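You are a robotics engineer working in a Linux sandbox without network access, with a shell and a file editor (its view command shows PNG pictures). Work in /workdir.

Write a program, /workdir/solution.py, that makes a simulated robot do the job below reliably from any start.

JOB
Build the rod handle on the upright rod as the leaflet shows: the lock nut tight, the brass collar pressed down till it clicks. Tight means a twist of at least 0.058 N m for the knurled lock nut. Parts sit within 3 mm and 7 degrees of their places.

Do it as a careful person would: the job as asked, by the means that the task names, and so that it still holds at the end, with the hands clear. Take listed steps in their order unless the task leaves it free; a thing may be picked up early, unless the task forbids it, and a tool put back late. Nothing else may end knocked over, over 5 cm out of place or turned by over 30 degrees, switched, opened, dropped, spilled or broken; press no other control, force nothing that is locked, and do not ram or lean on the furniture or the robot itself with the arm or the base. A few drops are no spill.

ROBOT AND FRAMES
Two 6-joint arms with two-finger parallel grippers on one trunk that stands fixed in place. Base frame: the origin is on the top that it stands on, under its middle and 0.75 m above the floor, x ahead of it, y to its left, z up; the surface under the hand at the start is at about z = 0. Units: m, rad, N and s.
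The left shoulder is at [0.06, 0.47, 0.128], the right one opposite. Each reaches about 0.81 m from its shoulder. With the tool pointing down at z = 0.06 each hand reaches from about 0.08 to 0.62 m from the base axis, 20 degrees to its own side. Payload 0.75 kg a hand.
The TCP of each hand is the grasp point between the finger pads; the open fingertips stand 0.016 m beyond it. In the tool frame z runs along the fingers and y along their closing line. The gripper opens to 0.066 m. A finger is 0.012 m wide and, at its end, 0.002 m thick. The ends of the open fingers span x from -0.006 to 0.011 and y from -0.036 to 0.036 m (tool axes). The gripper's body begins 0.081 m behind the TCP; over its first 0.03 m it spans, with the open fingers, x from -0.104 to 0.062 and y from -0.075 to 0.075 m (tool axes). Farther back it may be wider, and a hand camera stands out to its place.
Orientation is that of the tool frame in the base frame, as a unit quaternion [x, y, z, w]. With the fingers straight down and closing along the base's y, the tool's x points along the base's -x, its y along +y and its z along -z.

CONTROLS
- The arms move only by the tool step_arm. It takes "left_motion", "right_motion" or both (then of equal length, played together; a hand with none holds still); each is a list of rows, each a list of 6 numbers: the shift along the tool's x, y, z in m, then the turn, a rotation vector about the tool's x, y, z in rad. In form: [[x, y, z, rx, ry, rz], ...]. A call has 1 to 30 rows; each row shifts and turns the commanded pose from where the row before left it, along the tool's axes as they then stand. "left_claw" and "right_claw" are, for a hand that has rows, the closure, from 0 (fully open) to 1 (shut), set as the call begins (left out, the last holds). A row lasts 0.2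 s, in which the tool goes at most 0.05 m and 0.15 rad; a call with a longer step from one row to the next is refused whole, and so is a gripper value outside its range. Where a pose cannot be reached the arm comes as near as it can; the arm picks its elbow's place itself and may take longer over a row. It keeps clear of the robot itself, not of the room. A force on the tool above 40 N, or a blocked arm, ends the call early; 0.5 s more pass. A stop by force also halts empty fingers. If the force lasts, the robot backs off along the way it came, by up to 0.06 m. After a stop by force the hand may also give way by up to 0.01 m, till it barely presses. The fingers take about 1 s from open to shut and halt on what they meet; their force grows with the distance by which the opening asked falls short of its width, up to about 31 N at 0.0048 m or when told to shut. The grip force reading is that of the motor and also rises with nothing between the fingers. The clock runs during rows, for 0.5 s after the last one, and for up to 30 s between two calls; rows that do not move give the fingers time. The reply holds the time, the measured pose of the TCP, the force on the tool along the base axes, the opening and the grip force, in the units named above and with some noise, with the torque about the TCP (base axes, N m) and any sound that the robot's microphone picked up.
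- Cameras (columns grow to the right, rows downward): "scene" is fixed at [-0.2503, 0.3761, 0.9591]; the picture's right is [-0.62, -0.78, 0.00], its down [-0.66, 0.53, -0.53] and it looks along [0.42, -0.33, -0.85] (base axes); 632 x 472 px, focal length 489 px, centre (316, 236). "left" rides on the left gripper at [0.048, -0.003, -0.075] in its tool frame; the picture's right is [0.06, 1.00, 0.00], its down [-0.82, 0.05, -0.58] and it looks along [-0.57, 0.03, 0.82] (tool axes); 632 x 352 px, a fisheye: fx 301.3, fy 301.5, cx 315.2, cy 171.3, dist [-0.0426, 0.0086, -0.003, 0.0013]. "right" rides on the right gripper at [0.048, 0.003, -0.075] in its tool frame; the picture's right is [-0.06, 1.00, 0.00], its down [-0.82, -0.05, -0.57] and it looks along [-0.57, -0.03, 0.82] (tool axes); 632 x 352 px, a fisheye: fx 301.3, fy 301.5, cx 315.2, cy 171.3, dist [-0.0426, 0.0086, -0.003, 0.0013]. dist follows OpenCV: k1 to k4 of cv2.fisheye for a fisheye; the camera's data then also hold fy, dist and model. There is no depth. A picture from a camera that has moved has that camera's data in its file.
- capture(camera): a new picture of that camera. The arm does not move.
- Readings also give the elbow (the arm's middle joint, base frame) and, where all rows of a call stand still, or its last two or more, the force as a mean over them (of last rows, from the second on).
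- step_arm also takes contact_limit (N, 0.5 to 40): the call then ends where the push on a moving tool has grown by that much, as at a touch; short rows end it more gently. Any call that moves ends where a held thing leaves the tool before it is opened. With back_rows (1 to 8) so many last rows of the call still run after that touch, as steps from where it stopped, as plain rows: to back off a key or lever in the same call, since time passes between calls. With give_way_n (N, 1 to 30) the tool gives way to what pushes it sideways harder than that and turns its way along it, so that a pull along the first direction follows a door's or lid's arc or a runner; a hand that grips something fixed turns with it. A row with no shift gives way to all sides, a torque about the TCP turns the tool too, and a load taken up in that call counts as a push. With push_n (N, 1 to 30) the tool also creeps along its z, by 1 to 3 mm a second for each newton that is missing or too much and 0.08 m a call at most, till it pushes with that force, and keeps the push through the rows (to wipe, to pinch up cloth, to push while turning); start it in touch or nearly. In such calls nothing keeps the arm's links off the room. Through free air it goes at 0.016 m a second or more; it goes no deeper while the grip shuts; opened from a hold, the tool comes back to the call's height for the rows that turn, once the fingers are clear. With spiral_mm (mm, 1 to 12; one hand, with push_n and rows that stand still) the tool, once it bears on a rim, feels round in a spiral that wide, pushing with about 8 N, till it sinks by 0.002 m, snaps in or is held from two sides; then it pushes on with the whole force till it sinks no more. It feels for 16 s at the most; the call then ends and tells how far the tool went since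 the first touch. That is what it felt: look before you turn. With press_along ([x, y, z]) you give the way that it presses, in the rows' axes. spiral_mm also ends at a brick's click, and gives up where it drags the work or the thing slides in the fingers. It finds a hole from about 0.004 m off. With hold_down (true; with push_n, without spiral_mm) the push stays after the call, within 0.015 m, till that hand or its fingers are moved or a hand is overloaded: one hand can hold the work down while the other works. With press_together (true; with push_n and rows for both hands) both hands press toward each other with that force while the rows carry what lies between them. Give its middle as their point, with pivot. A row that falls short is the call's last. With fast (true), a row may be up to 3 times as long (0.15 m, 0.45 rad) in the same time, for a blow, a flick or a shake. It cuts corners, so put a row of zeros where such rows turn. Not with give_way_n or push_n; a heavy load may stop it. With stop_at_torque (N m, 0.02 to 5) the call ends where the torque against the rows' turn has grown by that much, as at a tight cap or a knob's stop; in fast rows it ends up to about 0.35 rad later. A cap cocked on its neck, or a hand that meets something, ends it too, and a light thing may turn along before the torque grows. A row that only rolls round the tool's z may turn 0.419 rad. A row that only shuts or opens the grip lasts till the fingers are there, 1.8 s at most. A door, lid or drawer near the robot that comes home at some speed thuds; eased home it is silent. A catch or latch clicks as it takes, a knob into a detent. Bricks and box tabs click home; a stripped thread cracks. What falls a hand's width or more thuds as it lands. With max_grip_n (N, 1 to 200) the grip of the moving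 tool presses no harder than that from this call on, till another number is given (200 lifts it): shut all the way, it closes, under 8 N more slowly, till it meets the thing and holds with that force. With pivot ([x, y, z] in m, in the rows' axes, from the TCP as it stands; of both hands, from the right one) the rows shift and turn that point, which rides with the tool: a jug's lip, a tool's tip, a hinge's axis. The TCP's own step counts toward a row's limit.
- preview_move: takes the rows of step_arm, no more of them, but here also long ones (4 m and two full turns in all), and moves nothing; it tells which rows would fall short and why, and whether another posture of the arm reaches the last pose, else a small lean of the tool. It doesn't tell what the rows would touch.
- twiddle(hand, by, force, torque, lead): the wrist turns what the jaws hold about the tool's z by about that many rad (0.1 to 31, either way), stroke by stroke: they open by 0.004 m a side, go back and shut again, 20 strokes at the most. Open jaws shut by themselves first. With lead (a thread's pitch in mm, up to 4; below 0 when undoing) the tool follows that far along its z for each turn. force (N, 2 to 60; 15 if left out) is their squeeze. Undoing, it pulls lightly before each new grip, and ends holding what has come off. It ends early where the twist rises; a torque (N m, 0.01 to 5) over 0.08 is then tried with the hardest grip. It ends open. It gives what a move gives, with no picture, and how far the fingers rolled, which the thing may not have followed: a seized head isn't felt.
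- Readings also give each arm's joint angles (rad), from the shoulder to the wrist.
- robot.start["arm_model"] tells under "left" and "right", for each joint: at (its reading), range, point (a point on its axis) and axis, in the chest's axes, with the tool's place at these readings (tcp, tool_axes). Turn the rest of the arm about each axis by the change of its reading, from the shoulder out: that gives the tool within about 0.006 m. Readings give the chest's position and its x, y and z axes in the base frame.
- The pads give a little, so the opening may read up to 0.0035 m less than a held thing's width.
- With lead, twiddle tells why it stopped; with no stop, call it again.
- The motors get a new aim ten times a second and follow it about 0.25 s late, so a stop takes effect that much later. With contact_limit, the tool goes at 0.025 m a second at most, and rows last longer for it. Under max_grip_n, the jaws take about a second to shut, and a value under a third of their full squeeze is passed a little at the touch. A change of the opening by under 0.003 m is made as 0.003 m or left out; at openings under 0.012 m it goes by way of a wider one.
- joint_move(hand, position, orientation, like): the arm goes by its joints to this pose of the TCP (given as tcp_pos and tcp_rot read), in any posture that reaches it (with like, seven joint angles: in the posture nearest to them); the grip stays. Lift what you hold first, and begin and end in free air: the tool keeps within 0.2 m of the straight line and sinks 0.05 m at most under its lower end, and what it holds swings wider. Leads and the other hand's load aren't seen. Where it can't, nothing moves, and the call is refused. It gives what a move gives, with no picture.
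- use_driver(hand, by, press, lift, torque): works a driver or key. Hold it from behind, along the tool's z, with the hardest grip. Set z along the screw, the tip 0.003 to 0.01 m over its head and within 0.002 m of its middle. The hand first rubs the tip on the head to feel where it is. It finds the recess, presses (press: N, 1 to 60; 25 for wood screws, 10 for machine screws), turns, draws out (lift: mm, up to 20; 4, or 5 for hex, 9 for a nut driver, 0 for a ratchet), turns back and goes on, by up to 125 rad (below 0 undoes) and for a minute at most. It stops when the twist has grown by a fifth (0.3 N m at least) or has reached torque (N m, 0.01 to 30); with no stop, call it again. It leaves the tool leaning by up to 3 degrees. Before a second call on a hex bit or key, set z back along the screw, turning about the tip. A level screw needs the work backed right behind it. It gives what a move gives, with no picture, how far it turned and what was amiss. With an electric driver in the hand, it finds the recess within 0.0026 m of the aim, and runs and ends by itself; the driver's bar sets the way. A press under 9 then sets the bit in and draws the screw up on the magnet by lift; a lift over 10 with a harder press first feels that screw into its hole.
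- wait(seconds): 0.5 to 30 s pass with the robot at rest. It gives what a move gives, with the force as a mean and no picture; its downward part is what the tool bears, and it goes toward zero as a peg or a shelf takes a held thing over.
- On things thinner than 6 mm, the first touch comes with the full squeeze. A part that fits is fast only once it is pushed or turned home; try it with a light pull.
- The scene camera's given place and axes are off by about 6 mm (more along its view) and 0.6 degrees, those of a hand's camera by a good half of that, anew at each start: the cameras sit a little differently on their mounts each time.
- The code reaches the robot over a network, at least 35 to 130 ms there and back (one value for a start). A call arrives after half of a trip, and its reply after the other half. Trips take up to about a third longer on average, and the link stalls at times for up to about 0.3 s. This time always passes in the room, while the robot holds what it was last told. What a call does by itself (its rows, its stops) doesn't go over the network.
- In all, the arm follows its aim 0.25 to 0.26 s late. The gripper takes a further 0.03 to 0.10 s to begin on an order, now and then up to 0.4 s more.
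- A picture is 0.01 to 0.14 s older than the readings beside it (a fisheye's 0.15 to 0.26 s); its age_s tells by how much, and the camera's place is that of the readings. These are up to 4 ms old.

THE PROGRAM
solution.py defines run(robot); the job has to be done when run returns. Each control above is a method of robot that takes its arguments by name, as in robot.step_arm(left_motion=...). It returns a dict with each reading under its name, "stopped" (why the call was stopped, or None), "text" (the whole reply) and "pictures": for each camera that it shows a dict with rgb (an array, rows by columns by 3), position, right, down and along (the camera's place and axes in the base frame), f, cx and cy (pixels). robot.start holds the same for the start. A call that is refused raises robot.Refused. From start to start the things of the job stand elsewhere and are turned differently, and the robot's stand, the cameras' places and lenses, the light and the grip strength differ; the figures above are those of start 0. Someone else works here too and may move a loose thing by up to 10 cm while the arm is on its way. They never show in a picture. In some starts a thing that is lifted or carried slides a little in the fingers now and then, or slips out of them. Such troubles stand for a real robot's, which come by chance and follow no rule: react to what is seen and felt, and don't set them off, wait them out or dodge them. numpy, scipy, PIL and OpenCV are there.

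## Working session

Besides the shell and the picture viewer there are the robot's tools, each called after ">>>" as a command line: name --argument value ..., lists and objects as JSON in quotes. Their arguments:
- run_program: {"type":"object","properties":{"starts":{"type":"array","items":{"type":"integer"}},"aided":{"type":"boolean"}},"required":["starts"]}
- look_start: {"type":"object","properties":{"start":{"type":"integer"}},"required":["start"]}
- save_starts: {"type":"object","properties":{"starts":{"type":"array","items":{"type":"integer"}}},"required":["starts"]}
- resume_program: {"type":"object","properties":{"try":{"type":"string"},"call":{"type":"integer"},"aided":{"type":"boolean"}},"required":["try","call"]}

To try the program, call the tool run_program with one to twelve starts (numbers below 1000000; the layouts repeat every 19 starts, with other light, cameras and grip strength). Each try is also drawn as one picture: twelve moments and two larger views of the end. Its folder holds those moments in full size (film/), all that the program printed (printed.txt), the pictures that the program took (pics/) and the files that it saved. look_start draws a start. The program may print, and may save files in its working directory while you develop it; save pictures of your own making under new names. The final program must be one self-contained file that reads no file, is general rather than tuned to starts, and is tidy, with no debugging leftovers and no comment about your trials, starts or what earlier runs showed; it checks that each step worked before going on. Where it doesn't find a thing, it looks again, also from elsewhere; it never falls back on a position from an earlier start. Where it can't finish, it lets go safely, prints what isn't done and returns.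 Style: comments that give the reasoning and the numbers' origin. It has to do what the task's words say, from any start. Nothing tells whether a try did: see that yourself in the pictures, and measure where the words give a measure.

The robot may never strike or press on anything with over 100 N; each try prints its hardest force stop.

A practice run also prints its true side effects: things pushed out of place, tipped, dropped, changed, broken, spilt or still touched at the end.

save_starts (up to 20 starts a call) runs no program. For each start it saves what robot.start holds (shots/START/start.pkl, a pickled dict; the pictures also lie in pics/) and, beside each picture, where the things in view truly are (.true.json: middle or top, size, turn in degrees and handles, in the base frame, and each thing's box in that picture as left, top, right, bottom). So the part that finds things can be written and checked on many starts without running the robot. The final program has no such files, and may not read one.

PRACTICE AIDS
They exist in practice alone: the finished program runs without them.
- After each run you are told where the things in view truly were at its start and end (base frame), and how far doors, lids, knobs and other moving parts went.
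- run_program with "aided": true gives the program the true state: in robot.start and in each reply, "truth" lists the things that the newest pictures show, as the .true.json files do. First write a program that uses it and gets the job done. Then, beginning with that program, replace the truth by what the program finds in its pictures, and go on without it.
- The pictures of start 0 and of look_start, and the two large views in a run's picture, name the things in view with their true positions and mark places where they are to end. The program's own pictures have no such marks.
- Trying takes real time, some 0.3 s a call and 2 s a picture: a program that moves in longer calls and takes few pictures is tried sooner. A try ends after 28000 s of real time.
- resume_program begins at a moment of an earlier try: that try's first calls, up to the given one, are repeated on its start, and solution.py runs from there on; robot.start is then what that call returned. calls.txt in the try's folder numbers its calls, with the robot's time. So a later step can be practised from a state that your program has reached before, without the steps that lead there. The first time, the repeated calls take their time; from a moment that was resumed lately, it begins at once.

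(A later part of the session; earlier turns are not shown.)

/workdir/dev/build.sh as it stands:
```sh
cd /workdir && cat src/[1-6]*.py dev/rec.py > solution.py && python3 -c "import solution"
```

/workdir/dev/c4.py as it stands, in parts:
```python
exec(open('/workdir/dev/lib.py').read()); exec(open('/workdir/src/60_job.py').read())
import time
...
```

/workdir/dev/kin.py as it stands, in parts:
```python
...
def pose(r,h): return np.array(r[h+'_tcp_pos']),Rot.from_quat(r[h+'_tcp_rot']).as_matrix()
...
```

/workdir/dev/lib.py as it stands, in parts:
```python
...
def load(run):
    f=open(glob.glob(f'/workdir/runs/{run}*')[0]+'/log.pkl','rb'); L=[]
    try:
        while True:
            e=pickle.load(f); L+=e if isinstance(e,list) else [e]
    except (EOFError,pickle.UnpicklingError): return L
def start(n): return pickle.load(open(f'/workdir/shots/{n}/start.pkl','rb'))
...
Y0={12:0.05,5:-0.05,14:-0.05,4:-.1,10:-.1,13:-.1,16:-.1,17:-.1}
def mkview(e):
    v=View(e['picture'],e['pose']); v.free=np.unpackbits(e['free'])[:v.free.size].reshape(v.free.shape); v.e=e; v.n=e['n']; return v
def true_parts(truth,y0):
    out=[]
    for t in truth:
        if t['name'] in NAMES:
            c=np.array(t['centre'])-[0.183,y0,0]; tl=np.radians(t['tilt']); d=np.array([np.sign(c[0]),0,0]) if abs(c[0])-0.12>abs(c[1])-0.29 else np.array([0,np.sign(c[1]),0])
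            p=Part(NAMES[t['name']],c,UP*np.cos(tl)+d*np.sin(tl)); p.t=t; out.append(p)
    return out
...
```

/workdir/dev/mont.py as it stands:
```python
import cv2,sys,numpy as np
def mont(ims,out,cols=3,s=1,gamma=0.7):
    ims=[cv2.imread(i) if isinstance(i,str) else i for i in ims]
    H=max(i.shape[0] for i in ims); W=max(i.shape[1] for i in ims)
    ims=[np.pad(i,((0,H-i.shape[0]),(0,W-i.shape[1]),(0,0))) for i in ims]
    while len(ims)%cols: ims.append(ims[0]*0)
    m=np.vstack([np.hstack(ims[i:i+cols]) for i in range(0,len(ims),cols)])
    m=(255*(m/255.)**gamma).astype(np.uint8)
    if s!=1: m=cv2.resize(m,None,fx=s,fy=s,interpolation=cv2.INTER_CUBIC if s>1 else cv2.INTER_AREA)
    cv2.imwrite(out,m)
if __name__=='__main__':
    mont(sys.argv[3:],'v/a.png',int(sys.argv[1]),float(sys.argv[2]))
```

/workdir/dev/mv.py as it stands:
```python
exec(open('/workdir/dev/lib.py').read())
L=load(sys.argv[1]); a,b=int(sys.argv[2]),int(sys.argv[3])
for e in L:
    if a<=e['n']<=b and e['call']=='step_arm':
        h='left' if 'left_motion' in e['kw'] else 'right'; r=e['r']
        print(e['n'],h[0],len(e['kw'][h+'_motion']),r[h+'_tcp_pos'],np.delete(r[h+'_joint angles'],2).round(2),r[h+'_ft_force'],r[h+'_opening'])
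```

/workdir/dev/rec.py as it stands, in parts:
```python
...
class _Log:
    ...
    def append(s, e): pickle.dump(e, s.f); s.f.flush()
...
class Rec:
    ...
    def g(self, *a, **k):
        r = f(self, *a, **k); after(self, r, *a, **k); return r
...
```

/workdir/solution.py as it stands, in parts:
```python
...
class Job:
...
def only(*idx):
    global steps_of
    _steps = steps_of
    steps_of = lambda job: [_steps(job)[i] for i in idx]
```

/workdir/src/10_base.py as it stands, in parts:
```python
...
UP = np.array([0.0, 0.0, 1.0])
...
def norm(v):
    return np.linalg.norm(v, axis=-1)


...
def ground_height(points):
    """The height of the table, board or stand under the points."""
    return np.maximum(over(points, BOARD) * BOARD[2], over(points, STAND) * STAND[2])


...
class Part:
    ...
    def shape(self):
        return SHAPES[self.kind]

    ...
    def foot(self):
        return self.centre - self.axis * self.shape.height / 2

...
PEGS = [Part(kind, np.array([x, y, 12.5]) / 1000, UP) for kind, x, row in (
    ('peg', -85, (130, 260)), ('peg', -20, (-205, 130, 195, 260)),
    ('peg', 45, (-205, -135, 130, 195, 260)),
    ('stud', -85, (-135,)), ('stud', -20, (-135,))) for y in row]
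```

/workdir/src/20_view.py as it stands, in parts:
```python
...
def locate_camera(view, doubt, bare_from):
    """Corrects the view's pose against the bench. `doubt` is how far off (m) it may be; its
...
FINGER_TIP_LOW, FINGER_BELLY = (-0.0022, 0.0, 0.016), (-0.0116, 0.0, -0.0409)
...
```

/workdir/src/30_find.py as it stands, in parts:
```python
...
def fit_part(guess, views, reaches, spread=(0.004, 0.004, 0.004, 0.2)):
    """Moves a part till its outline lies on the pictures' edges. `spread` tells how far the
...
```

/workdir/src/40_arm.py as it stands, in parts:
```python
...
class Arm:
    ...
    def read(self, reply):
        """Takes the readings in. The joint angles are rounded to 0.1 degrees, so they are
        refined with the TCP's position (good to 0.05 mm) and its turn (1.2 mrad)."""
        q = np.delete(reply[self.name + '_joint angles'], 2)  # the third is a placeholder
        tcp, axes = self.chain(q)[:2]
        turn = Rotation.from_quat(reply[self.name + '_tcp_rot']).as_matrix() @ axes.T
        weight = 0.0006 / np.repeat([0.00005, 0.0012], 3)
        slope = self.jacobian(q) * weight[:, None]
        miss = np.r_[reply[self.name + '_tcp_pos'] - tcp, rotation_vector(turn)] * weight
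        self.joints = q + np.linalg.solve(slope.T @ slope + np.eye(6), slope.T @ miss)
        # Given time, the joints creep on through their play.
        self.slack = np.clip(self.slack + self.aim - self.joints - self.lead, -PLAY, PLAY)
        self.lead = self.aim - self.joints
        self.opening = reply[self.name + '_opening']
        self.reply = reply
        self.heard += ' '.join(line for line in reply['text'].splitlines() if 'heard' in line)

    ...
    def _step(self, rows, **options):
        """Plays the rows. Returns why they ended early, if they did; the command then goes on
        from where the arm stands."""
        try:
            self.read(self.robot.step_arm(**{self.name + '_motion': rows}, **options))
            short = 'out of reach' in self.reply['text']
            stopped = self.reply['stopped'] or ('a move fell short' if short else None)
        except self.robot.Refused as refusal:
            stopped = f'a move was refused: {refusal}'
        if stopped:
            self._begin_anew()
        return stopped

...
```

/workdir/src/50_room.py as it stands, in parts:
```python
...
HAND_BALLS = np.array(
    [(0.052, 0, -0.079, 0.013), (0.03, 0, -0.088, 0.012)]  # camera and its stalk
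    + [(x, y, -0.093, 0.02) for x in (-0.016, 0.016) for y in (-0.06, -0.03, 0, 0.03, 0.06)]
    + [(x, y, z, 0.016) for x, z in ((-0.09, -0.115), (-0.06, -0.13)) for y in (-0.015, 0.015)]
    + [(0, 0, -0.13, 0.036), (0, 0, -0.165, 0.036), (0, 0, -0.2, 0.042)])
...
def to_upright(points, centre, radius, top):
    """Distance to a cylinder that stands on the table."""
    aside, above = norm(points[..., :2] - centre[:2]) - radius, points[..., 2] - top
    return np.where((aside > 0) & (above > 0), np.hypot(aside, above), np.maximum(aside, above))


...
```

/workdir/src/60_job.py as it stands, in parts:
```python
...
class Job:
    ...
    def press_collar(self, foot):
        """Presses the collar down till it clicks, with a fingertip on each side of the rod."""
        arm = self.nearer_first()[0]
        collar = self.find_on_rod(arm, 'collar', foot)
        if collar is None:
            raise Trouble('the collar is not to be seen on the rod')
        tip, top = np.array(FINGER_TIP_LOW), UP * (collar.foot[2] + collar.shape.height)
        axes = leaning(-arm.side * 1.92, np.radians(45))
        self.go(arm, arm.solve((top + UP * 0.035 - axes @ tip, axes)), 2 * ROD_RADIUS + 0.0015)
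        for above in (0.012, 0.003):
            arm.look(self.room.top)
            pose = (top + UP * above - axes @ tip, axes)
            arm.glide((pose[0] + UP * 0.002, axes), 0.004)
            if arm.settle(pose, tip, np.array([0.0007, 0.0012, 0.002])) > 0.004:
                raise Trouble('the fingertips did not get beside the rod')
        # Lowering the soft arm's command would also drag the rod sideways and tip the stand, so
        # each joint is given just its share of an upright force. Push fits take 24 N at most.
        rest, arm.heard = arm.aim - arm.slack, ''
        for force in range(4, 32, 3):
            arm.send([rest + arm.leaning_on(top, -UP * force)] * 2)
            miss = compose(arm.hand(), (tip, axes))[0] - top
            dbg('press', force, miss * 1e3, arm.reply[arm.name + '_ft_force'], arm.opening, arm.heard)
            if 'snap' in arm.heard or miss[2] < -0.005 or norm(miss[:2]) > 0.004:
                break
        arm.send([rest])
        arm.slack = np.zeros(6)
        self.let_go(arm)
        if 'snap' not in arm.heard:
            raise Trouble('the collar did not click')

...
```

View /workdir/v/a.png

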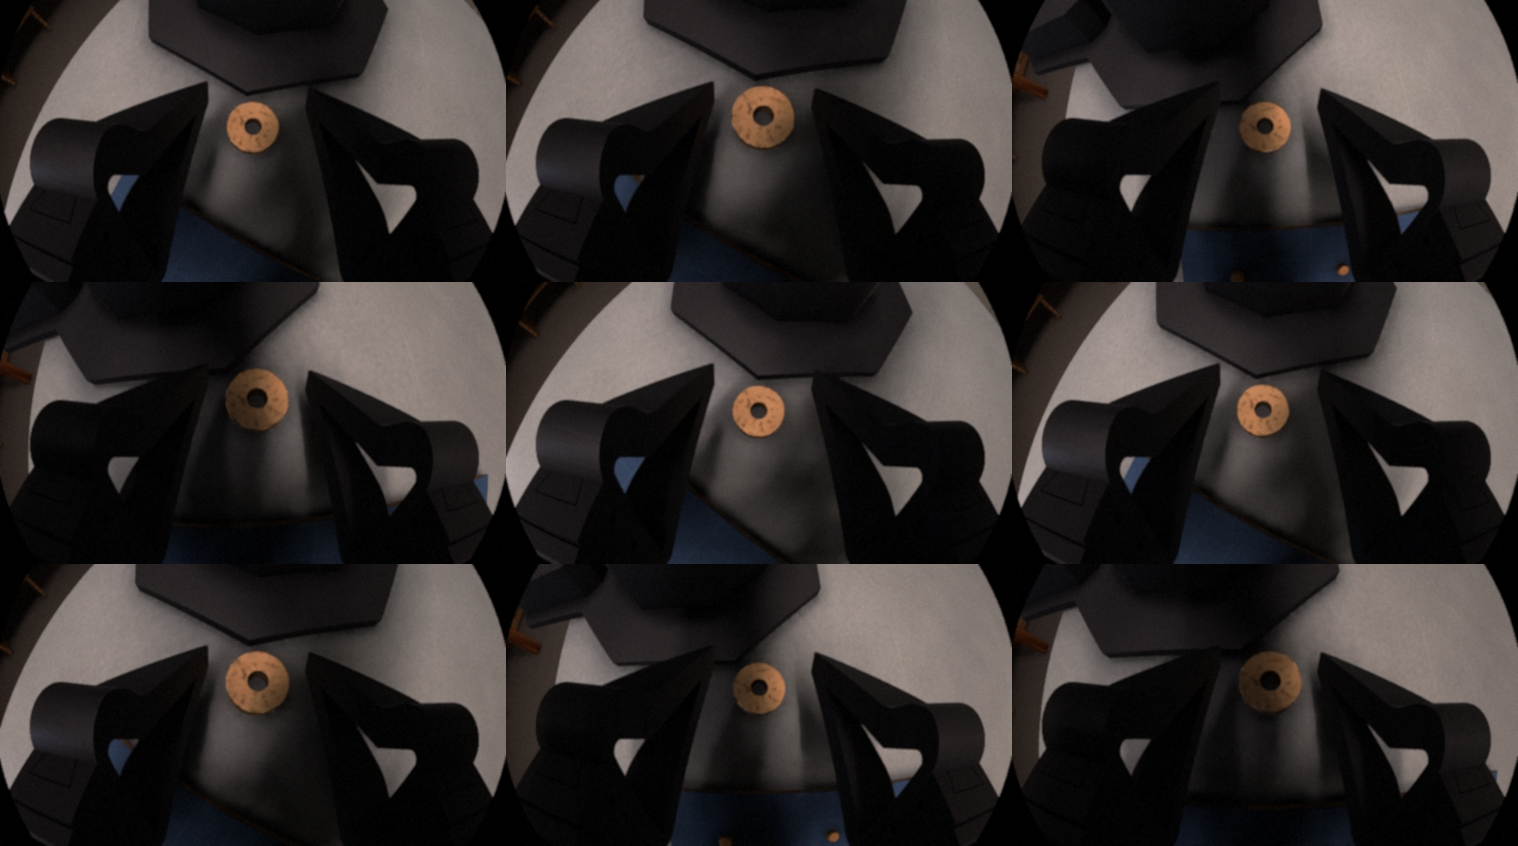

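```bash
cd /workdir && cat > dev/res101.py <<'EOF'

_run2 = _run
def _run(robot):
    robot.start = dict(robot.start); robot.start['pictures'] = {h: robot.capture(camera=h)['pictures'][h] for h in ('left', 'right')}
    _run2(robot)
_init = Job.__init__
def init(self, robot):
    _init(self, robot); self.room.top = 0.1903
Job.__init__ = init
only(0, 1, 13)
EOF
sh dev/build.sh; cat dev/res101.py >> solution.py
```

```text
(no output)
```

>>> resume_program --try "027_start101" --call 658 --aided true

```text
start 101: the program ran to its end; ended at 990 s after 111 calls; force stops 0; side effects: none; picture: runs/028_start101/film.png
truly, at the start (base frame, m): rubber butt ring middle [0.109, 0.178, 0.016], turned -52.0 degrees; pale cork ring middle [0.021, 0.174, 0.006], turned 57.0 degrees; pale cork ring middle [0.253, 0.264, 0.016], turned 38.0 degrees; dark cork ring middle [0.093, 0.278, 0.016], turned -60.0 degrees; pale cork ring middle [0.31, 0.082, 0.013], turned 30.0 degrees; dark cork ring middle [0.021, 0.24, 0.006], turned -147.0 degrees; reel seat middle [0.321, 0.017, 0.033], turned 113.0 degrees; sliding hood middle [0.177, -0.174, 0.017], turned 76.0 degrees; dark cork ring middle [0.264, 0.185, 0.016], turned 59.0 degrees; pale cork ring middle [0.026, 0.319, 0.006], turned 157.0 degrees; cork nose cone middle [0.312, -0.235, 0.016], turned 148.0 degrees; knurled lock nut middle [0.189, -0.268, 0.016], turned 52.0 degrees; brass collar middle [0.091, -0.255, 0.015], turned 27.0 degrees; leaflet middle [0.503, -0.24, 0.133], turned -79.0 degrees; paint box middle [0.449, -0.69, 0.008], turned -175.0 degrees; tall glass middle [0.651, -0.701, 0.075], turned 90.0 degrees
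truly, at the end (base frame, m): rubber butt ring middle [0.183, 0.0, 0.042], turned 36.0 degrees; pale cork ring middle [0.183, -0.001, 0.067], turned -70.0 degrees; pale cork ring middle [0.183, 0.0, 0.054], turned 108.0 degrees; dark cork ring middle [0.184, 0.0, 0.105], turned 72.0 degrees; pale cork ring middle [0.184, -0.001, 0.092], turned -80.0 degrees; dark cork ring middle [0.183, -0.001, 0.184], turned 41.0 degrees; reel seat middle [0.184, -0.001, 0.144], turned 141.0 degrees; sliding hood middle [0.183, -0.001, 0.156], turned 7.0 degrees; dark cork ring middle [0.183, -0.001, 0.079], turned 110.0 degrees; pale cork ring middle [0.183, -0.001, 0.196], turned -67.0 degrees; cork nose cone middle [0.313, -0.235, 0.016], turned 152.0 degrees; knurled lock nut middle [0.184, -0.001, 0.169], turned -11.0 degrees; brass collar middle [0.091, -0.255, 0.015], turned 27.0 degrees; leaflet middle [0.503, -0.24, 0.133], turned -79.0 degrees; paint box middle [0.449, -0.69, 0.008], turned -175.0 degrees
The handle is built.
```

```bash
cd /workdir; grep -v " look " runs/028_start101/debug.txt | cut -c1-200 | head -40; python3 dev/mv.py 028_start101 68 90; cat dev/lib.py
```

```text
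[5 856s 1549r] CHECKPOINT 1 ()
[61 919s 1649r]    stock [('cone', 1.51), ('pale', 1.7), ('collar', 1.6), ('rubber', 1.19), ('rubber', 1.29)] 5
[61 919s 1649r] CHECKPOINT 2 ()
[61 919s 1649r]    plan pale [-0.066   0.351   0.0074] ('left', np.float64(-10.1), array([-0.38,  0.59, -0.71]), array([ 1. ,  0.2,  2.4,  0.1,  1.4, -0. ]))
[69 944s 1669r]    stock [('pale', 1.73)] 5
[69 944s 1669r]    SINGLED pale [-66.  351.4   6.3] tilt 0.0 score 1.73 err [-0.   0.4  0.3] true tilt 0 yaw 146.0
[69 944s 1670r]    plan pale [-0.066   0.3514  0.0063] ('left', np.float64(-11.3), array([-0.41,  0.57, -0.71]), array([1. , 0.2, 2.4, 0.1, 1.4, 0. ]))
[74 949s 1676r]    settle  0.6 [-0.5 -0.8 -0.1]
[80 954s 1692r]    settle OFF 4.2 [-1.8  1.3  1.9]
[84 958s 1711r]    measure moved 0.6 lean 45 op 28.9 pale [-62.9 351.   48.1] tilt 0.1 score 0.71 err [ 1.1 -0.   0.1] true tilt 0 yaw 146.0
[87 964s 1719r]    measure moved 0.2 lean 45 op 28.3 pale [ 13.1  37.7 258.8] tilt 0.7 score 0.74 err [0.1 0.7 0.8] true tilt 0 yaw -66.0
[90 966s 1723r]    measure moved 0.1 lean 45 op 28.3 pale [  9.1  23.9 257.9] tilt 0.5 score 0.73 err [-0.9  0.9  0.9] true tilt 1 yaw -65.0
[91 967s 1724r]       foot [  0.9  -0.5 245.7] [-4.7, 12.4, -4.4]
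[92 968s 1725r]       foot [  0.3  -0.9 242.2] [1.1, 0.0, 4.9]
[93 969s 1726r]       foot [  0.1  -1.  241.5] [-0.9, -1.1, 5.2]
[94 970s 1726r]       foot [ -0.2  -0.3 240.7] [5.5, -11.3, 4.2]
[94 970s 1726r]    settle  0.9 [-0.2 -0.3 -1.3]
[95 970s 1727r]       foot [  1.   -0.3 237.1] [7.6, -12.8, 4.2]
[96 971s 1729r]       foot [ -0.2   0.4 234.8] [8.1, -13.3, 4.5]
[97 972s 1731r]       foot [ -0.9  -0.1 233.3] [2.5, -1.6, 5.8]
[98 973s 1734r]       foot [ -0.5  -0.1 232.1] [0.3, -2.4, 6.1]
[99 973s 1735r]       foot [ -0.6  -0.  227.9] [-2.5, 3.2, 2.1]
[100 974s 1737r]       foot [ -1.    0.1 225.5] [0.8, -0.6, 6.8]
[102 975s 1741r]    measure moved 0.0 lean 45 op 28.3 pale [ -0.6   0.3 231.5] tilt 0.2 score 0.66 err [-0.6  0.3  0.5] true tilt 1 yaw -66.0
[103 977s 1747r]       foot [ -0.1   0.2 195. ] [0.5, -1.4, 5.8]
[108 983s 1757r] on rod [(0.71, 0), (0.7, 0), (0.69, 0), (0.68, 0), (0.3, 11), (0.29, 12), (0.19, 5), (0.17, 42)]
[108 983s 1757r] STACK pale (np.float64(-0.1), np.float64(0.71)) [('pale', array([  0.,  -1., 196.]), 0, [0.19, 0.203])]
[108 983s 1757r] CHECKPOINT 3 ('pale', np.float64(0.1902))
[111 990s 1763r] END cpu 20.982838831 rss 278.644
70 l 2 [0.1176, 0.3417, 0.0609] [1.   0.07 2.34 0.1  1.53 0.02] [5.7, -9.6, -3.8] 0.0439
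73 l 5 [0.1149, 0.3444, 0.0358] [0.99 0.14 2.37 0.12 1.43 0.01] [1.4, -2.0, 6.9] 0.0439
74 l 1 [0.1159, 0.343, 0.0349] [0.99 0.14 2.37 0.12 1.42 0.01] [-5.3, 7.7, 3.9] 0.0439
77 l 3 [0.1155, 0.3458, 0.0192] [1.   0.19 2.38 0.11 1.36 0.01] [1.7, -1.1, 18.4] 0.0439
78 l 1 [0.1148, 0.3453, 0.019] [0.99 0.19 2.38 0.11 1.36 0.01] [-8.3, 10.6, 20.4] 0.0439
79 l 1 [0.1147, 0.3451, 0.0189] [0.99 0.19 2.38 0.11 1.36 0.01] [-11.5, 12.9, 25.7] 0.0439
80 l 1 [0.1148, 0.3451, 0.0189] [0.99 0.19 2.38 0.11 1.36 0.01] [-7.4, 5.8, 21.1] 0.0439
81 l 5 [0.1149, 0.3451, 0.0189] [0.99 0.19 2.38 0.11 1.36 0.01] [-11.0, 10.5, 21.0] 0.0289
82 l 5 [0.117, 0.3457, 0.0603] [0.99 0.06 2.35 0.11 1.52 0.02] [-1.8, 0.7, -8.2] 0.0289
85 l 18 [0.2011, 0.046, 0.2737] [ 0.97 -0.03  1.67  0.76  1.11  1.99] [0.1, -0.6, -5.7] 0.0283
88 l 1 [0.1977, 0.033, 0.2735] [ 1.   -0.01  1.66  0.75  1.06  2.01] [-4.5, 10.6, -5.6] 0.0283
import pickle,sys,glob,os,json
exec(''.join(open(f).read() for f in sorted(glob.glob('/workdir/src/[1-5]*.py'))))
np.set_printoptions(suppress=True, linewidth=200, precision=4)
sys.path.insert(0,'/workdir/dev')
from mont import mont
class Fake:
    def __init__(s,start): s.start=start
def load(run):
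    f=open(glob.glob(f'/workdir/runs/{run}*')[0]+'/log.pkl','rb'); L=[]
    try:
        while True:
            e=pickle.load(f); L+=e if isinstance(e,list) else [e]
    except (EOFError,pickle.UnpicklingError): return L
def start(n): return pickle.load(open(f'/workdir/shots/{n}/start.pkl','rb'))
NAMES={s.name:k for k,s in SHAPES.items()}
Y0={12:0.05,5:-0.05,14:-0.05,4:-.1,10:-.1,13:-.1,16:-.1,17:-.1}
def mkview(e):
    v=View(e['picture'],e['pose']); v.free=np.unpackbits(e['free'])[:v.free.size].reshape(v.free.shape); v.e=e; v.n=e['n']; return v
def true_parts(truth,y0):
    out=[]
    for t in truth:
        if t['name'] in NAMES:
            c=np.array(t['centre'])-[0.183,y0,0]; tl=np.radians(t['tilt']); d=np.array([np.sign(c[0]),0,0]) if abs(c[0])-0.12>abs(c[1])-0.29 else np.array([0,np.sign(c[1]),0])
            p=Part(NAMES[t['name']],c,UP*np.cos(tl)+d*np.sin(tl)); p.t=t; out.append(p)
    return out
def crop(view,parts,centre,half,size=300,col=(0,255,0),gamma=1):
    c=view.project(centre[None])[0]; s=size/(2*half*view.scale_at(centre))
    M=np.array([[s,0,size/2-s*c[0]],[0,s,size/2-s*c[1]]])
    im=cv2.warpAffine(np.asarray(view.e['picture']['rgb'])[...,::-1].astype(np.uint8),M,(size,size),flags=cv2.INTER_CUBIC)
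    for p in parts:
        F=frame_on(p.axis); P,_=turned_edges(p.shape.profile,p.shape.bore,(view.pose[0]-p.centre)@F,2*half/size*9)
        for x in view.project(p.centre+P@F.T): cv2.circle(im,tuple(np.round((M@np.r_[x,1])*8).astype(int).tolist()),6,col,-1,cv2.LINE_AA,3)
    return im
RUNS15=[19,20,23,24,27,29,31,32,33,34,35,36]
def survey(n,run='015'):
    L=load(f'{run}_start{n}'); V=[mkview(e) for e in L if e['call']=='view']
    tr={}
    if run=='015':
        for v in V: locate_camera(v,0.003,FLANGE_TOP)
    for v in V:
        for t in v.e['truth'] or []: tr.setdefault((t['name'],round(t['centre'][0]/0.004),round(t['centre'][1]/0.004)),t)
    T=[]
    for t in tr.values():
        if not any(u['name']==t['name'] and norm(np.subtract(u['centre'],t['centre']))<0.008 for u in T): T.append(t)
    return V,T,Y0.get(n%19,0)
def true_leaflet(T,y0):
    t=[t for t in T if t['name']=='leaflet'][0]; a=np.radians(t['yaw']+90); b=np.array([np.cos(a),np.sin(a),0])
    return np.array(t['centre'])*[1,1,0]-[0.183,y0,0]-0.097*b,b
```

```bash
cd /workdir && cat > dev/g1.py <<'EOF'
exec(open('/workdir/dev/lib.py').read())
import re
for run in sys.argv[1:]:
  for d in sorted(glob.glob(f'/workdir/runs/{run}*')):
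    name=os.path.basename(d); n=int(name.split('start')[1]); y0=Y0.get(n%19,0)
    L=load(name)
    for i,e in enumerate(L):
        if e['call']!='view' or e['held'] or not 0.028<e['opening']<0.05 or e['hand'][0][2]>0.075: continue
        tip=e['hand'][0]+e['hand'][1]@FINGER_TIP_LOW
        P=true_parts(e['truth'],y0)
        if not P: continue
        p=min(P,key=lambda p:norm(p.centre-tip))
        if norm(p.centre-tip)>0.025 or tip[2]-p.foot[2]>0.03 and p.kind!='seat': continue
        v=mkview(e)
        if p.t['tilt']>5: continue
        a=fit_part(p,[v],(8,5,3,2),(0.002,0.002,0.0003,0.003))
        b=fit_part(p,[v],(8,5,3,2),(0.002,0.002,0.003,0.003))
        c=fit_part(p,[v],(8,5,3,2),(0.003,0.003,0.01,0.003))
        v2=mkview(e); info,m=locate_camera(v2,0.0015,e['top'])
        cov=np.linalg.inv(info+np.diag(np.repeat([0.004,0.012],3)**-2.))
        r=p.centre-v.pose[0]; g=np.r_[UP,np.cross(r,UP)]
        # force at the following grip
        F=None
        for f in L[i:i+14]:
            if f['call']=='step_arm' and f['kw'].get(e['arm']+'_claw')==1: F=f['r'][e['arm']+'_ft_force']; break
        print(name[-8:],e['n'],e['arm'][0],p.kind.ljust(6),(p.centre[:2]*1e3).round(),'m',e['matches'],'sig %.1f'%(np.sqrt(g@cov@g)*1e3),'dz', ' '.join('%.1f (%.2f)'%((x.centre[2]-p.centre[2]-(0.00035 if p.kind in('pale','dark') else -0.0005 if p.kind in ('nut','collar') else 0))*1e3,x.score) for x in (a,b,c)),F and F[2])
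EOF
python3 dev/g1.py 028 024
```

```text
start101 76 l pale   [-66. 351.] m 0 sig 4.0 dz -0.3 (0.79) -0.0 (0.79) -0.1 (0.79) 21.0
_start39 83 l rubber [-77. 175.] m 68 sig 0.4 dz 0.1 (0.57) 2.3 (0.71) 2.5 (0.73) 4.0
_start39 166 l pale   [159. 314.] m 0 sig 4.0 dz -0.4 (0.79) -0.5 (0.80) -0.5 (0.77) 2.4
_start39 208 l dark   [89. 70.] m 66 sig 1.2 dz -0.4 (0.83) -0.7 (0.83) -0.7 (0.82) 6.1
_start39 254 r pale   [  26. -156.] m 55 sig 0.4 dz -0.3 (0.78) -0.2 (0.79) -0.2 (0.77) 2.8
_start39 298 l dark   [-162.  205.] m 17 sig 2.2 dz -0.2 (0.81) 0.3 (0.83) 0.5 (0.83) 3.3
_start39 338 r seat   [  42. -251.] m 65 sig 0.5 dz -0.0 (0.50) -1.0 (0.53) -0.9 (0.52) 6.2
_start39 381 r hood   [ -14. -244.] m 23 sig 0.8 dz -0.0 (0.68) -0.2 (0.68) -0.2 (0.69) 8.0
_start39 433 r nut    [-118. -232.] m 10 sig 3.5 dz 0.4 (0.70) -0.0 (0.71) -0.1 (0.71) 1.6
_start39 585 l dark   [ 24. 247.] m 29 sig 0.8 dz -0.4 (0.81) -0.5 (0.79) -0.5 (0.79) 9.0
_start41 73 l rubber [-46. 237.] m 55 sig 0.7 dz 0.1 (0.67) 1.2 (0.74) 1.2 (0.74) 8.1
_start41 149 l pale   [-150.  326.] m 8 sig 4.0 dz -0.2 (0.70) 0.4 (0.75) 0.4 (0.74) 6.3
_start41 193 r pale   [-156. -160.] m 6 sig 1.4 dz -0.3 (0.77) -0.2 (0.78) -0.1 (0.76) -0.4
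_start41 240 l dark   [-67. 134.] m 89 sig 0.8 dz -0.5 (0.78) -1.3 (0.81) -1.3 (0.81) 1.7
_start41 287 l pale   [150. 124.] m 18 sig 1.8 dz -0.6 (0.70) -2.0 (0.81) -2.0 (0.81) 1.7
_start41 334 l dark   [-98. 204.] m 37 sig 0.6 dz -0.2 (0.83) 0.1 (0.84) 0.1 (0.83) 1.2
_start41 389 l seat   [  70. -112.] m 66 sig 0.6 dz -0.2 (0.55) -0.7 (0.57) -0.8 (0.58) 4.9
_start41 430 r hood   [  22. -266.] m 30 sig 1.2 dz -0.1 (0.60) -1.1 (0.62) -1.2 (0.61) 0.7
_start41 500 r nut    [ -57. -118.] m 95 sig 0.7 dz 0.5 (0.68) 0.5 (0.67) 0.5 (0.67) 6.1
_start41 653 l dark   [97.  9.] m 104 sig 1.0 dz -0.7 (0.64) -2.4 (0.84) -2.4 (0.83) -1.4
_start41 738 r cone   [  93. -182.] m 72 sig 0.9 dz 0.1 (0.62) 1.8 (0.68) 1.9 (0.67) 3.9
_start41 777 r collar [-161. -233.] m 34 sig 3.3 dz 0.5 (0.68) 1.5 (0.69) 1.4 (0.69) 1.7
_start44 71 l rubber [-74. 178.] m 53 sig 0.3 dz 0.2 (0.59) 1.7 (0.69) 1.8 (0.70) 7.0
_start44 110 l pale   [ 70. 264.] m 42 sig 0.8 dz -0.3 (0.75) -0.2 (0.76) -0.1 (0.75) 7.0
_start44 152 l pale   [-157.  319.] m 25 sig 4.0 dz -0.3 (0.72) 0.1 (0.72) 0.1 (0.73) 5.9
_start44 198 l dark   [ 81. 185.] m 46 sig 0.6 dz -0.4 (0.82) -0.5 (0.81) -0.4 (0.81) 1.7
_start44 243 l pale   [-162.  174.] m 3 sig 2.8 dz -0.3 (0.73) -0.3 (0.71) -0.3 (0.71) 3.1
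_start44 285 l dark   [-90. 278.] m 14 sig 0.7 dz -0.1 (0.68) 0.8 (0.76) 0.8 (0.77) 2.8
_start44 327 l seat   [138.  17.] m 64 sig 2.0 dz -0.2 (0.53) -1.3 (0.56) -1.4 (0.55) 0.1
_start44 372 r hood   [  -6. -174.] m 65 sig 0.6 dz -0.0 (0.68) -0.0 (0.66) -0.1 (0.66) 8.4
_start44 430 r nut    [   6. -268.] m 33 sig 1.2 dz 0.4 (0.70) 0.1 (0.70) 0.0 (0.70) 6.6
_start44 645 l dark   [-162.  240.] m 45 sig 1.9 dz -0.5 (0.66) -1.4 (0.66) -1.6 (0.67) -0.9
_start44 786 r collar [ -92. -256.] m 11 sig 3.5 dz 0.5 (0.76) -0.2 (0.74) -0.3 (0.74) 6.0
_start45 71 l rubber [-42. 211.] m 49 sig 0.5 dz 0.2 (0.58) 2.3 (0.78) 2.4 (0.77) 3.4
_start45 142 l pale   [83. 98.] m 81 sig 0.9 dz -0.4 (0.83) -0.4 (0.82) -0.5 (0.81) 5.6
_start45 183 l pale   [ 60. 142.] m 56 sig 0.8 dz -0.5 (0.82) -0.8 (0.81) -0.8 (0.81) 2.8
_start45 224 l dark   [-98. 203.] m 36 sig 0.6 dz -0.3 (0.84) -0.0 (0.85) -0.0 (0.84) 3.0
_start45 264 l pale   [-92. 327.] m 23 sig 1.6 dz -0.3 (0.82) -0.2 (0.82) -0.3 (0.81) 4.5
_start45 304 l dark   [-157.  279.] m 48 sig 2.4 dz -0.2 (0.69) 0.4 (0.72) 0.4 (0.72) 9.6
_start45 345 r seat   [ 115. -258.] m 62 sig 1.4 dz -0.1 (0.59) -2.2 (0.54) -2.3 (0.55) 7.0
_start45 386 r hood   [-106. -164.] m 33 sig 1.1 dz -0.1 (0.63) -0.8 (0.65) -0.8 (0.66) 2.0
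_start45 439 r nut    [-100. -252.] m 14 sig 3.5 dz 0.4 (0.66) 0.0 (0.67) -0.0 (0.66) 10.7
_start45 645 l pale   [-155.  156.] m 17 sig 2.0 dz -0.3 (0.79) -0.2 (0.80) -0.2 (0.79) -0.4
_start45 688 l cone   [ 91. -71.] m 104 sig 0.8 dz 0.1 (0.72) 1.0 (0.73) 1.0 (0.73) 5.6
_start45 730 r collar [-155. -123.] m 15 sig 2.0 dz 0.5 (0.85) 0.1 (0.85) 0.1 (0.84) 5.6
_start51 71 l rubber [-59. 281.] m 34 sig 1.1 dz 0.2 (0.64) 1.6 (0.72) 2.0 (0.77) 1.8
_start51 130 l pale   [ 7. 99.] m 100 sig 0.3 dz -0.4 (0.81) -0.4 (0.82) -0.4 (0.81) 7.3
_start51 180 l pale   [98. 39.] m 90 sig 1.3 dz -0.5 (0.76) -1.2 (0.81) -1.3 (0.81) 3.5
_start51 222 l dark   [-20. 195.] m 68 sig 0.5 dz -0.4 (0.79) -0.4 (0.80) -0.4 (0.79) 6.2
_start51 267 l pale   [-154.  290.] m 14 sig 4.0 dz -0.3 (0.79) -0.3 (0.80) -0.2 (0.80) 6.5
_start51 312 l dark   [117. 267.] m 21 sig 2.4 dz -0.5 (0.81) -0.9 (0.79) -1.0 (0.77) 7.9
_start51 359 r seat   [  70. -108.] m 82 sig 0.7 dz -0.2 (0.57) -1.1 (0.60) -1.1 (0.61) 2.4
_start51 406 r hood   [   2. -123.] m 62 sig 0.5 dz -0.1 (0.72) -0.5 (0.73) -0.7 (0.73) 6.4
_start51 456 l nut    [-57. 135.] m 91 sig 1.1 dz 0.5 (0.73) 0.4 (0.73) 0.5 (0.73) 5.8
_start51 603 l dark   [-75. 195.] m 72 sig 0.5 dz -0.3 (0.84) -0.1 (0.84) -0.0 (0.84) 5.7
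_start51 698 l pale   [-160.  181.] m 3 sig 3.1 dz -0.3 (0.82) -0.3 (0.82) -0.3 (0.82) 5.6
_start51 823 r collar [ -40. -180.] m 82 sig 0.7 dz 0.5 (0.79) 0.2 (0.78) 0.3 (0.80) 9.5
_start52 95 l rubber [-93. 353.] m 10 sig 2.4 dz 0.4 (0.63) 1.9 (0.79) 1.9 (0.79) 5.7
_start52 141 l pale   [ 81. 182.] m 78 sig 0.6 dz -0.4 (0.74) -0.8 (0.75) -0.7 (0.74) 5.1
_start52 186 l pale   [-104.  152.] m 38 sig 1.1 dz -0.3 (0.76) -0.1 (0.76) -0.1 (0.75) 5.5
_start52 224 l dark   [-20. 195.] m 67 sig 0.5 dz -0.4 (0.81) -0.5 (0.81) -0.4 (0.81) 8.5
_start52 265 l pale   [-140.  214.] m 12 sig 0.8 dz -0.2 (0.77) 0.3 (0.80) 0.4 (0.79) -0.3
_start52 314 l dark   [  67. -114.] m 60 sig 0.5 dz -0.4 (0.81) -0.7 (0.81) -0.7 (0.80) 3.1
_start52 360 r seat   [  87. -210.] m 70 sig 0.7 dz -0.1 (0.57) -1.5 (0.57) -1.9 (0.58) 4.7
_start52 410 r hood   [  22. -197.] m 36 sig 0.6 dz -0.0 (0.66) 0.1 (0.65) 0.0 (0.67) 7.0
_start52 469 r nut    [-157. -201.] m 19 sig 2.2 dz 0.3 (0.57) -1.3 (0.61) -1.9 (0.62) 0.6
_start52 678 l dark   [-88. 234.] m 30 sig 0.6 dz -0.5 (0.80) -1.0 (0.82) -1.0 (0.83) 7.0
_start52 808 r collar [-103. -258.] m 7 sig 3.8 dz 0.4 (0.79) -0.5 (0.83) -0.5 (0.81) 5.2
_start55 72 l rubber [-48. 207.] m 85 sig 0.6 dz 0.1 (0.56) 1.9 (0.65) 2.1 (0.66) 6.5
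_start55 114 r pale   [ 92. 123.] m 86 sig 0.8 dz -0.4 (0.78) -0.3 (0.77) -0.3 (0.78) 3.3
_start55 155 l pale   [-20. 260.] m 55 sig 0.6 dz -0.2 (0.72) 0.1 (0.74) 0.1 (0.73) 7.1
_start55 195 l dark   [  6. 186.] m 56 sig 0.6 dz -0.4 (0.79) -0.5 (0.79) -0.6 (0.80) 4.0
_start55 233 l pale   [-95. 328.] m 24 sig 2.0 dz -0.3 (0.75) -0.5 (0.75) -0.3 (0.76) 7.4
_start55 279 l dark   [-118.  209.] m 18 sig 3.2 dz -0.3 (0.79) -0.2 (0.78) -0.2 (0.80) 4.0
_start55 325 r seat   [  75. -133.] m 70 sig 0.5 dz -0.1 (0.54) -1.6 (0.54) -1.6 (0.55) 4.1
_start55 386 r hood   [ -37. -224.] m 63 sig 0.7 dz 0.0 (0.69) 0.2 (0.68) 0.2 (0.68) 9.0
_start55 442 r nut    [   8. -187.] m 38 sig 0.6 dz 0.3 (0.68) -0.7 (0.71) -0.8 (0.70) 6.8
_start55 590 l dark   [ 89. 329.] m 10 sig 1.7 dz -0.3 (0.79) -0.3 (0.79) -0.4 (0.78) 3.0
_start55 673 l cone   [145.  79.] m 24 sig 2.1 dz 0.0 (0.66) 0.3 (0.65) 0.3 (0.65) 0.1
_start55 724 r collar [-165.  -75.] m 10 sig 2.8 dz 0.4 (0.79) -0.8 (0.84) -1.1 (0.84) 5.0
```

```bash
cd /workdir && cat > dev/g2.py <<'EOF'
exec(open('/workdir/dev/lib.py').read())
L=load('028_start101')
for e in L:
    if 70<=e['n']<=82 and e['call']=='step_arm': print(e['n'],e['r']['left_tcp_pos'],e['r']['left_ft_force'],e['r']['left_ft_torque'])
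# all grips: modelled gap of the hand's back against torque
rows=[]
for d in sorted(glob.glob('/workdir/runs/02[2468]*')):
    name=os.path.basename(d)
    try: L=load(name)
    except Exception: continue
    last=None
    for e in L:
        if e['call']=='view': last=e
        if e['call']=='step_arm' and last and e['kw'].get(last['arm']+'_claw')==1 and not last['held'] and last['hand'][0][2]<0.09 and e['n']-last['n']<12:
            p,R=last['hand']; p=p-UP*0.018
            B=p+HAND_BALLS[:,:3]@R.T; g=(B[:,2]-HAND_BALLS[:,3]-ground_height(B))
            rows.append((round(g.min()*1e3,1),g.argmin(),name,e['n'],round(np.degrees(np.arccos(-R[2,2]))),e['r'][last['arm']+'_ft_force'],e['r'][last['arm']+'_ft_torque']))
for r in sorted(rows)[:25]: print(*r)
print(len(rows))
EOF
python3 dev/g2.py
```

```text
70 [0.1176, 0.3417, 0.0609] [5.7, -9.6, -3.8] [0.21, 0.1, -0.09]
73 [0.1149, 0.3444, 0.0358] [1.4, -2.0, 6.9] [0.36, 0.18, -0.06]
74 [0.1159, 0.343, 0.0349] [-5.3, 7.7, 3.9] [0.15, 0.24, 0.0]
77 [0.1155, 0.3458, 0.0192] [1.7, -1.1, 18.4] [-1.52, -1.39, 0.0]
78 [0.1148, 0.3453, 0.019] [-8.3, 10.6, 20.4] [-1.63, -1.49, 0.0]
79 [0.1147, 0.3451, 0.0189] [-11.5, 12.9, 25.7] [-1.93, -1.59, 0.05]
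80 [0.1148, 0.3451, 0.0189] [-7.4, 5.8, 21.1] [-2.16, -1.9, -0.04]
81 [0.1149, 0.3451, 0.0189] [-11.0, 10.5, 21.0] [-2.14, -1.84, 0.03]
82 [0.117, 0.3457, 0.0603] [-1.8, 0.7, -8.2] [-0.32, -0.19, 0.14]
7.7 13 028_start101 81 45 [-11.0, 10.5, 21.0] [-2.14, -1.84, 0.03]
8.7 13 022_start38 648 47 [-1.1, -6.6, 9.1] [0.04, -0.05, 0.0]
11.4 12 026_start54 168 45 [-1.4, 3.3, -0.3] [-0.16, -0.22, 0.14]
11.7 12 022_start48 453 46 [-1.0, 0.7, -0.7] [-0.17, -0.08, -0.13]
12.1 12 026_start47 269 46 [0.0, 2.7, 0.5] [0.27, -0.02, -0.03]
12.1 13 026_start41 266 45 [0.9, -2.6, 5.8] [-0.13, -0.04, 0.02]
12.1 13 026_start53 843 46 [3.7, 3.7, 0.3] [-0.09, 0.1, -0.17]
12.2 13 026_start53 367 46 [-4.3, -7.0, 0.1] [-0.02, -0.06, -0.03]
12.3 12 026_start56 402 45 [3.4, -3.8, 6.7] [-0.01, -0.09, 0.03]
12.7 13 024_start39 258 46 [-1.8, -6.2, 2.8] [-0.35, 0.04, 0.04]
12.9 13 024_start39 302 46 [2.1, 5.9, 3.3] [0.42, -0.1, 0.03]
13.0 13 022_start50 681 46 [3.7, 3.9, 1.2] [-0.03, 0.18, -0.18]
13.0 13 026_start47 356 46 [0.0, -1.2, -0.2] [0.07, -0.04, 0.14]
13.2 13 022_start49 598 46 [-5.5, -5.7, 12.2] [-0.07, 0.0, 0.1]
13.4 12 024_start52 474 45 [-1.1, 8.8, 0.6] [0.0, -0.09, 0.06]
13.4 13 022_start43 661 46 [-1.0, -1.7, 0.0] [0.28, -0.21, 0.14]
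13.5 12 022_start48 289 45 [0.5, 1.5, 6.3] [-0.21, -0.15, 0.08]
13.6 13 026_start39 808 46 [3.4, 6.7, 2.8] [0.11, -0.18, -0.03]
13.8 12 024_start45 649 45 [-4.5, -6.9, -0.4] [-0.04, -0.09, -0.01]
14.0 12 022_start49 254 45 [1.9, -3.8, -0.1] [0.17, 0.24, -0.08]
14.0 12 022_start49 398 45 [-1.1, 3.6, -0.5] [-0.02, 0.16, 0.04]
14.0 12 026_start54 77 45 [-3.6, 8.0, -0.6] [0.0, -0.01, -0.02]
14.0 12 026_start54 329 45 [2.8, -3.1, 7.3] [0.16, 0.04, -0.17]
14.1 12 026_start40 187 45 [-1.4, -2.4, 7.0] [-0.22, 0.02, -0.02]
14.2 12 024_start52 98 45 [-2.1, -5.4, 5.7] [0.21, -0.09, 0.07]
292
```

```bash
cd /workdir && cat > dev/g3.py <<'EOF'
exec(open('/workdir/dev/lib.py').read())
rows=[]
NEW=np.array([(-0.092,y,-0.104,0.016) for y in (-0.012,0.012)])
for d in sorted(glob.glob('/workdir/runs/02[02468]*')):
    name=os.path.basename(d)
    try: L=load(name)
    except Exception: continue
    last=None; rd=None
    for e in L:
        if e['call']=='wait': rd=e['r']
        if e['call']=='view': last=e; r0=rd; continue
        if e['call']=='step_arm' and last and not last['held'] and last['hand'][0][2]<0.09 and e['n']-last['n']<10:
            h=last['arm']
            if h+'_motion' not in e['kw']: continue
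            p,R=last['hand']; Bm=last['base'][1]
            dR=Rotation.from_quat(e['r'][h+'_tcp_rot']).as_matrix()@Rotation.from_quat(r0[h+'_tcp_rot']).as_matrix().T
            dp=np.subtract(e['r'][h+'_tcp_pos'],r0[h+'_tcp_pos'])
            if norm(dp)>0.03: continue
            p=p+Bm@dp; R=Bm@dR@Bm.T@R
            B=p+NEW[:,:3]@R.T; g=(B[:,2]-NEW[:,3]-ground_height(B)).min()
            gp=min((to_upright(B,pg.centre,pg.shape.radius,0.015)-0.016).min() for pg in PEGS)
            rows.append((round(min(g,gp)*1e3,1),'peg' if gp<g else 'gnd',name,e['n'],round(np.degrees(np.arccos(-R[2,2])),1),e['r'][h+'_ft_force'],round(norm(np.array(e['r'][h+'_ft_torque'])),2)))
seen=set()
for r in sorted(rows):
    k=(r[2],r[3]//15)
    if (k not in seen and r[0]<4.5) or r[-1]>0.9: print(*r)
    seen.add(k)
print(len(rows))
EOF
python3 dev/g3.py | head -80
```

```text
-0.2 gnd 028_start101 79 44.8 [-11.5, 12.9, 25.7] 2.5
-0.2 gnd 028_start101 80 44.8 [-7.4, 5.8, 21.1] 2.88
-0.2 gnd 028_start101 81 44.8 [-11.0, 10.5, 21.0] 2.82
-0.1 gnd 028_start101 78 44.8 [-8.3, 10.6, 20.4] 2.21
0.0 gnd 028_start101 77 44.8 [1.7, -1.1, 18.4] 2.06
0.5 peg 022_start48 289 45.6 [0.5, 1.5, 6.3] 0.27
1.1 peg 026_start47 549 45.6 [1.4, 4.3, 6.1] 0.26
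1.2 peg 020_start43 72 45.5 [0.3, -0.4, 5.7] 0.1
1.4 peg 026_start54 938 45.5 [1.2, 1.0, 6.2] 0.37
1.4 peg 026_start56 309 45.4 [2.6, -5.0, 5.4] 0.09
1.6 gnd 022_start38 643 46.8 [3.2, 13.4, 7.8] 0.28
1.7 peg 024_start52 189 45.1 [0.3, 0.4, 5.5] 0.24
1.8 peg 024_start44 788 45.5 [2.6, 5.9, 6.0] 0.18
3.2 gnd 022_start38 647 46.2 [-1.0, -3.2, 6.2] 0.27
3.3 gnd 026_start53 363 45.8 [-4.1, -1.6, 11.0] 0.22
3.6 gnd 026_start53 840 45.5 [-4.4, -1.7, 7.0] 0.2
3.8 gnd 022_start48 448 45.9 [3.6, -6.0, 1.8] 0.52
4.0 gnd 026_start56 397 45.4 [-3.6, -0.4, 10.5] 0.29
4.3 peg 024_start45 390 45.0 [2.6, 9.1, 3.7] 0.37
4.4 gnd 026_start39 803 46.1 [-4.8, -3.5, 13.4] 0.35
4.4 peg 024_start44 289 44.4 [-5.8, 8.5, 2.8] 0.3
1936
```

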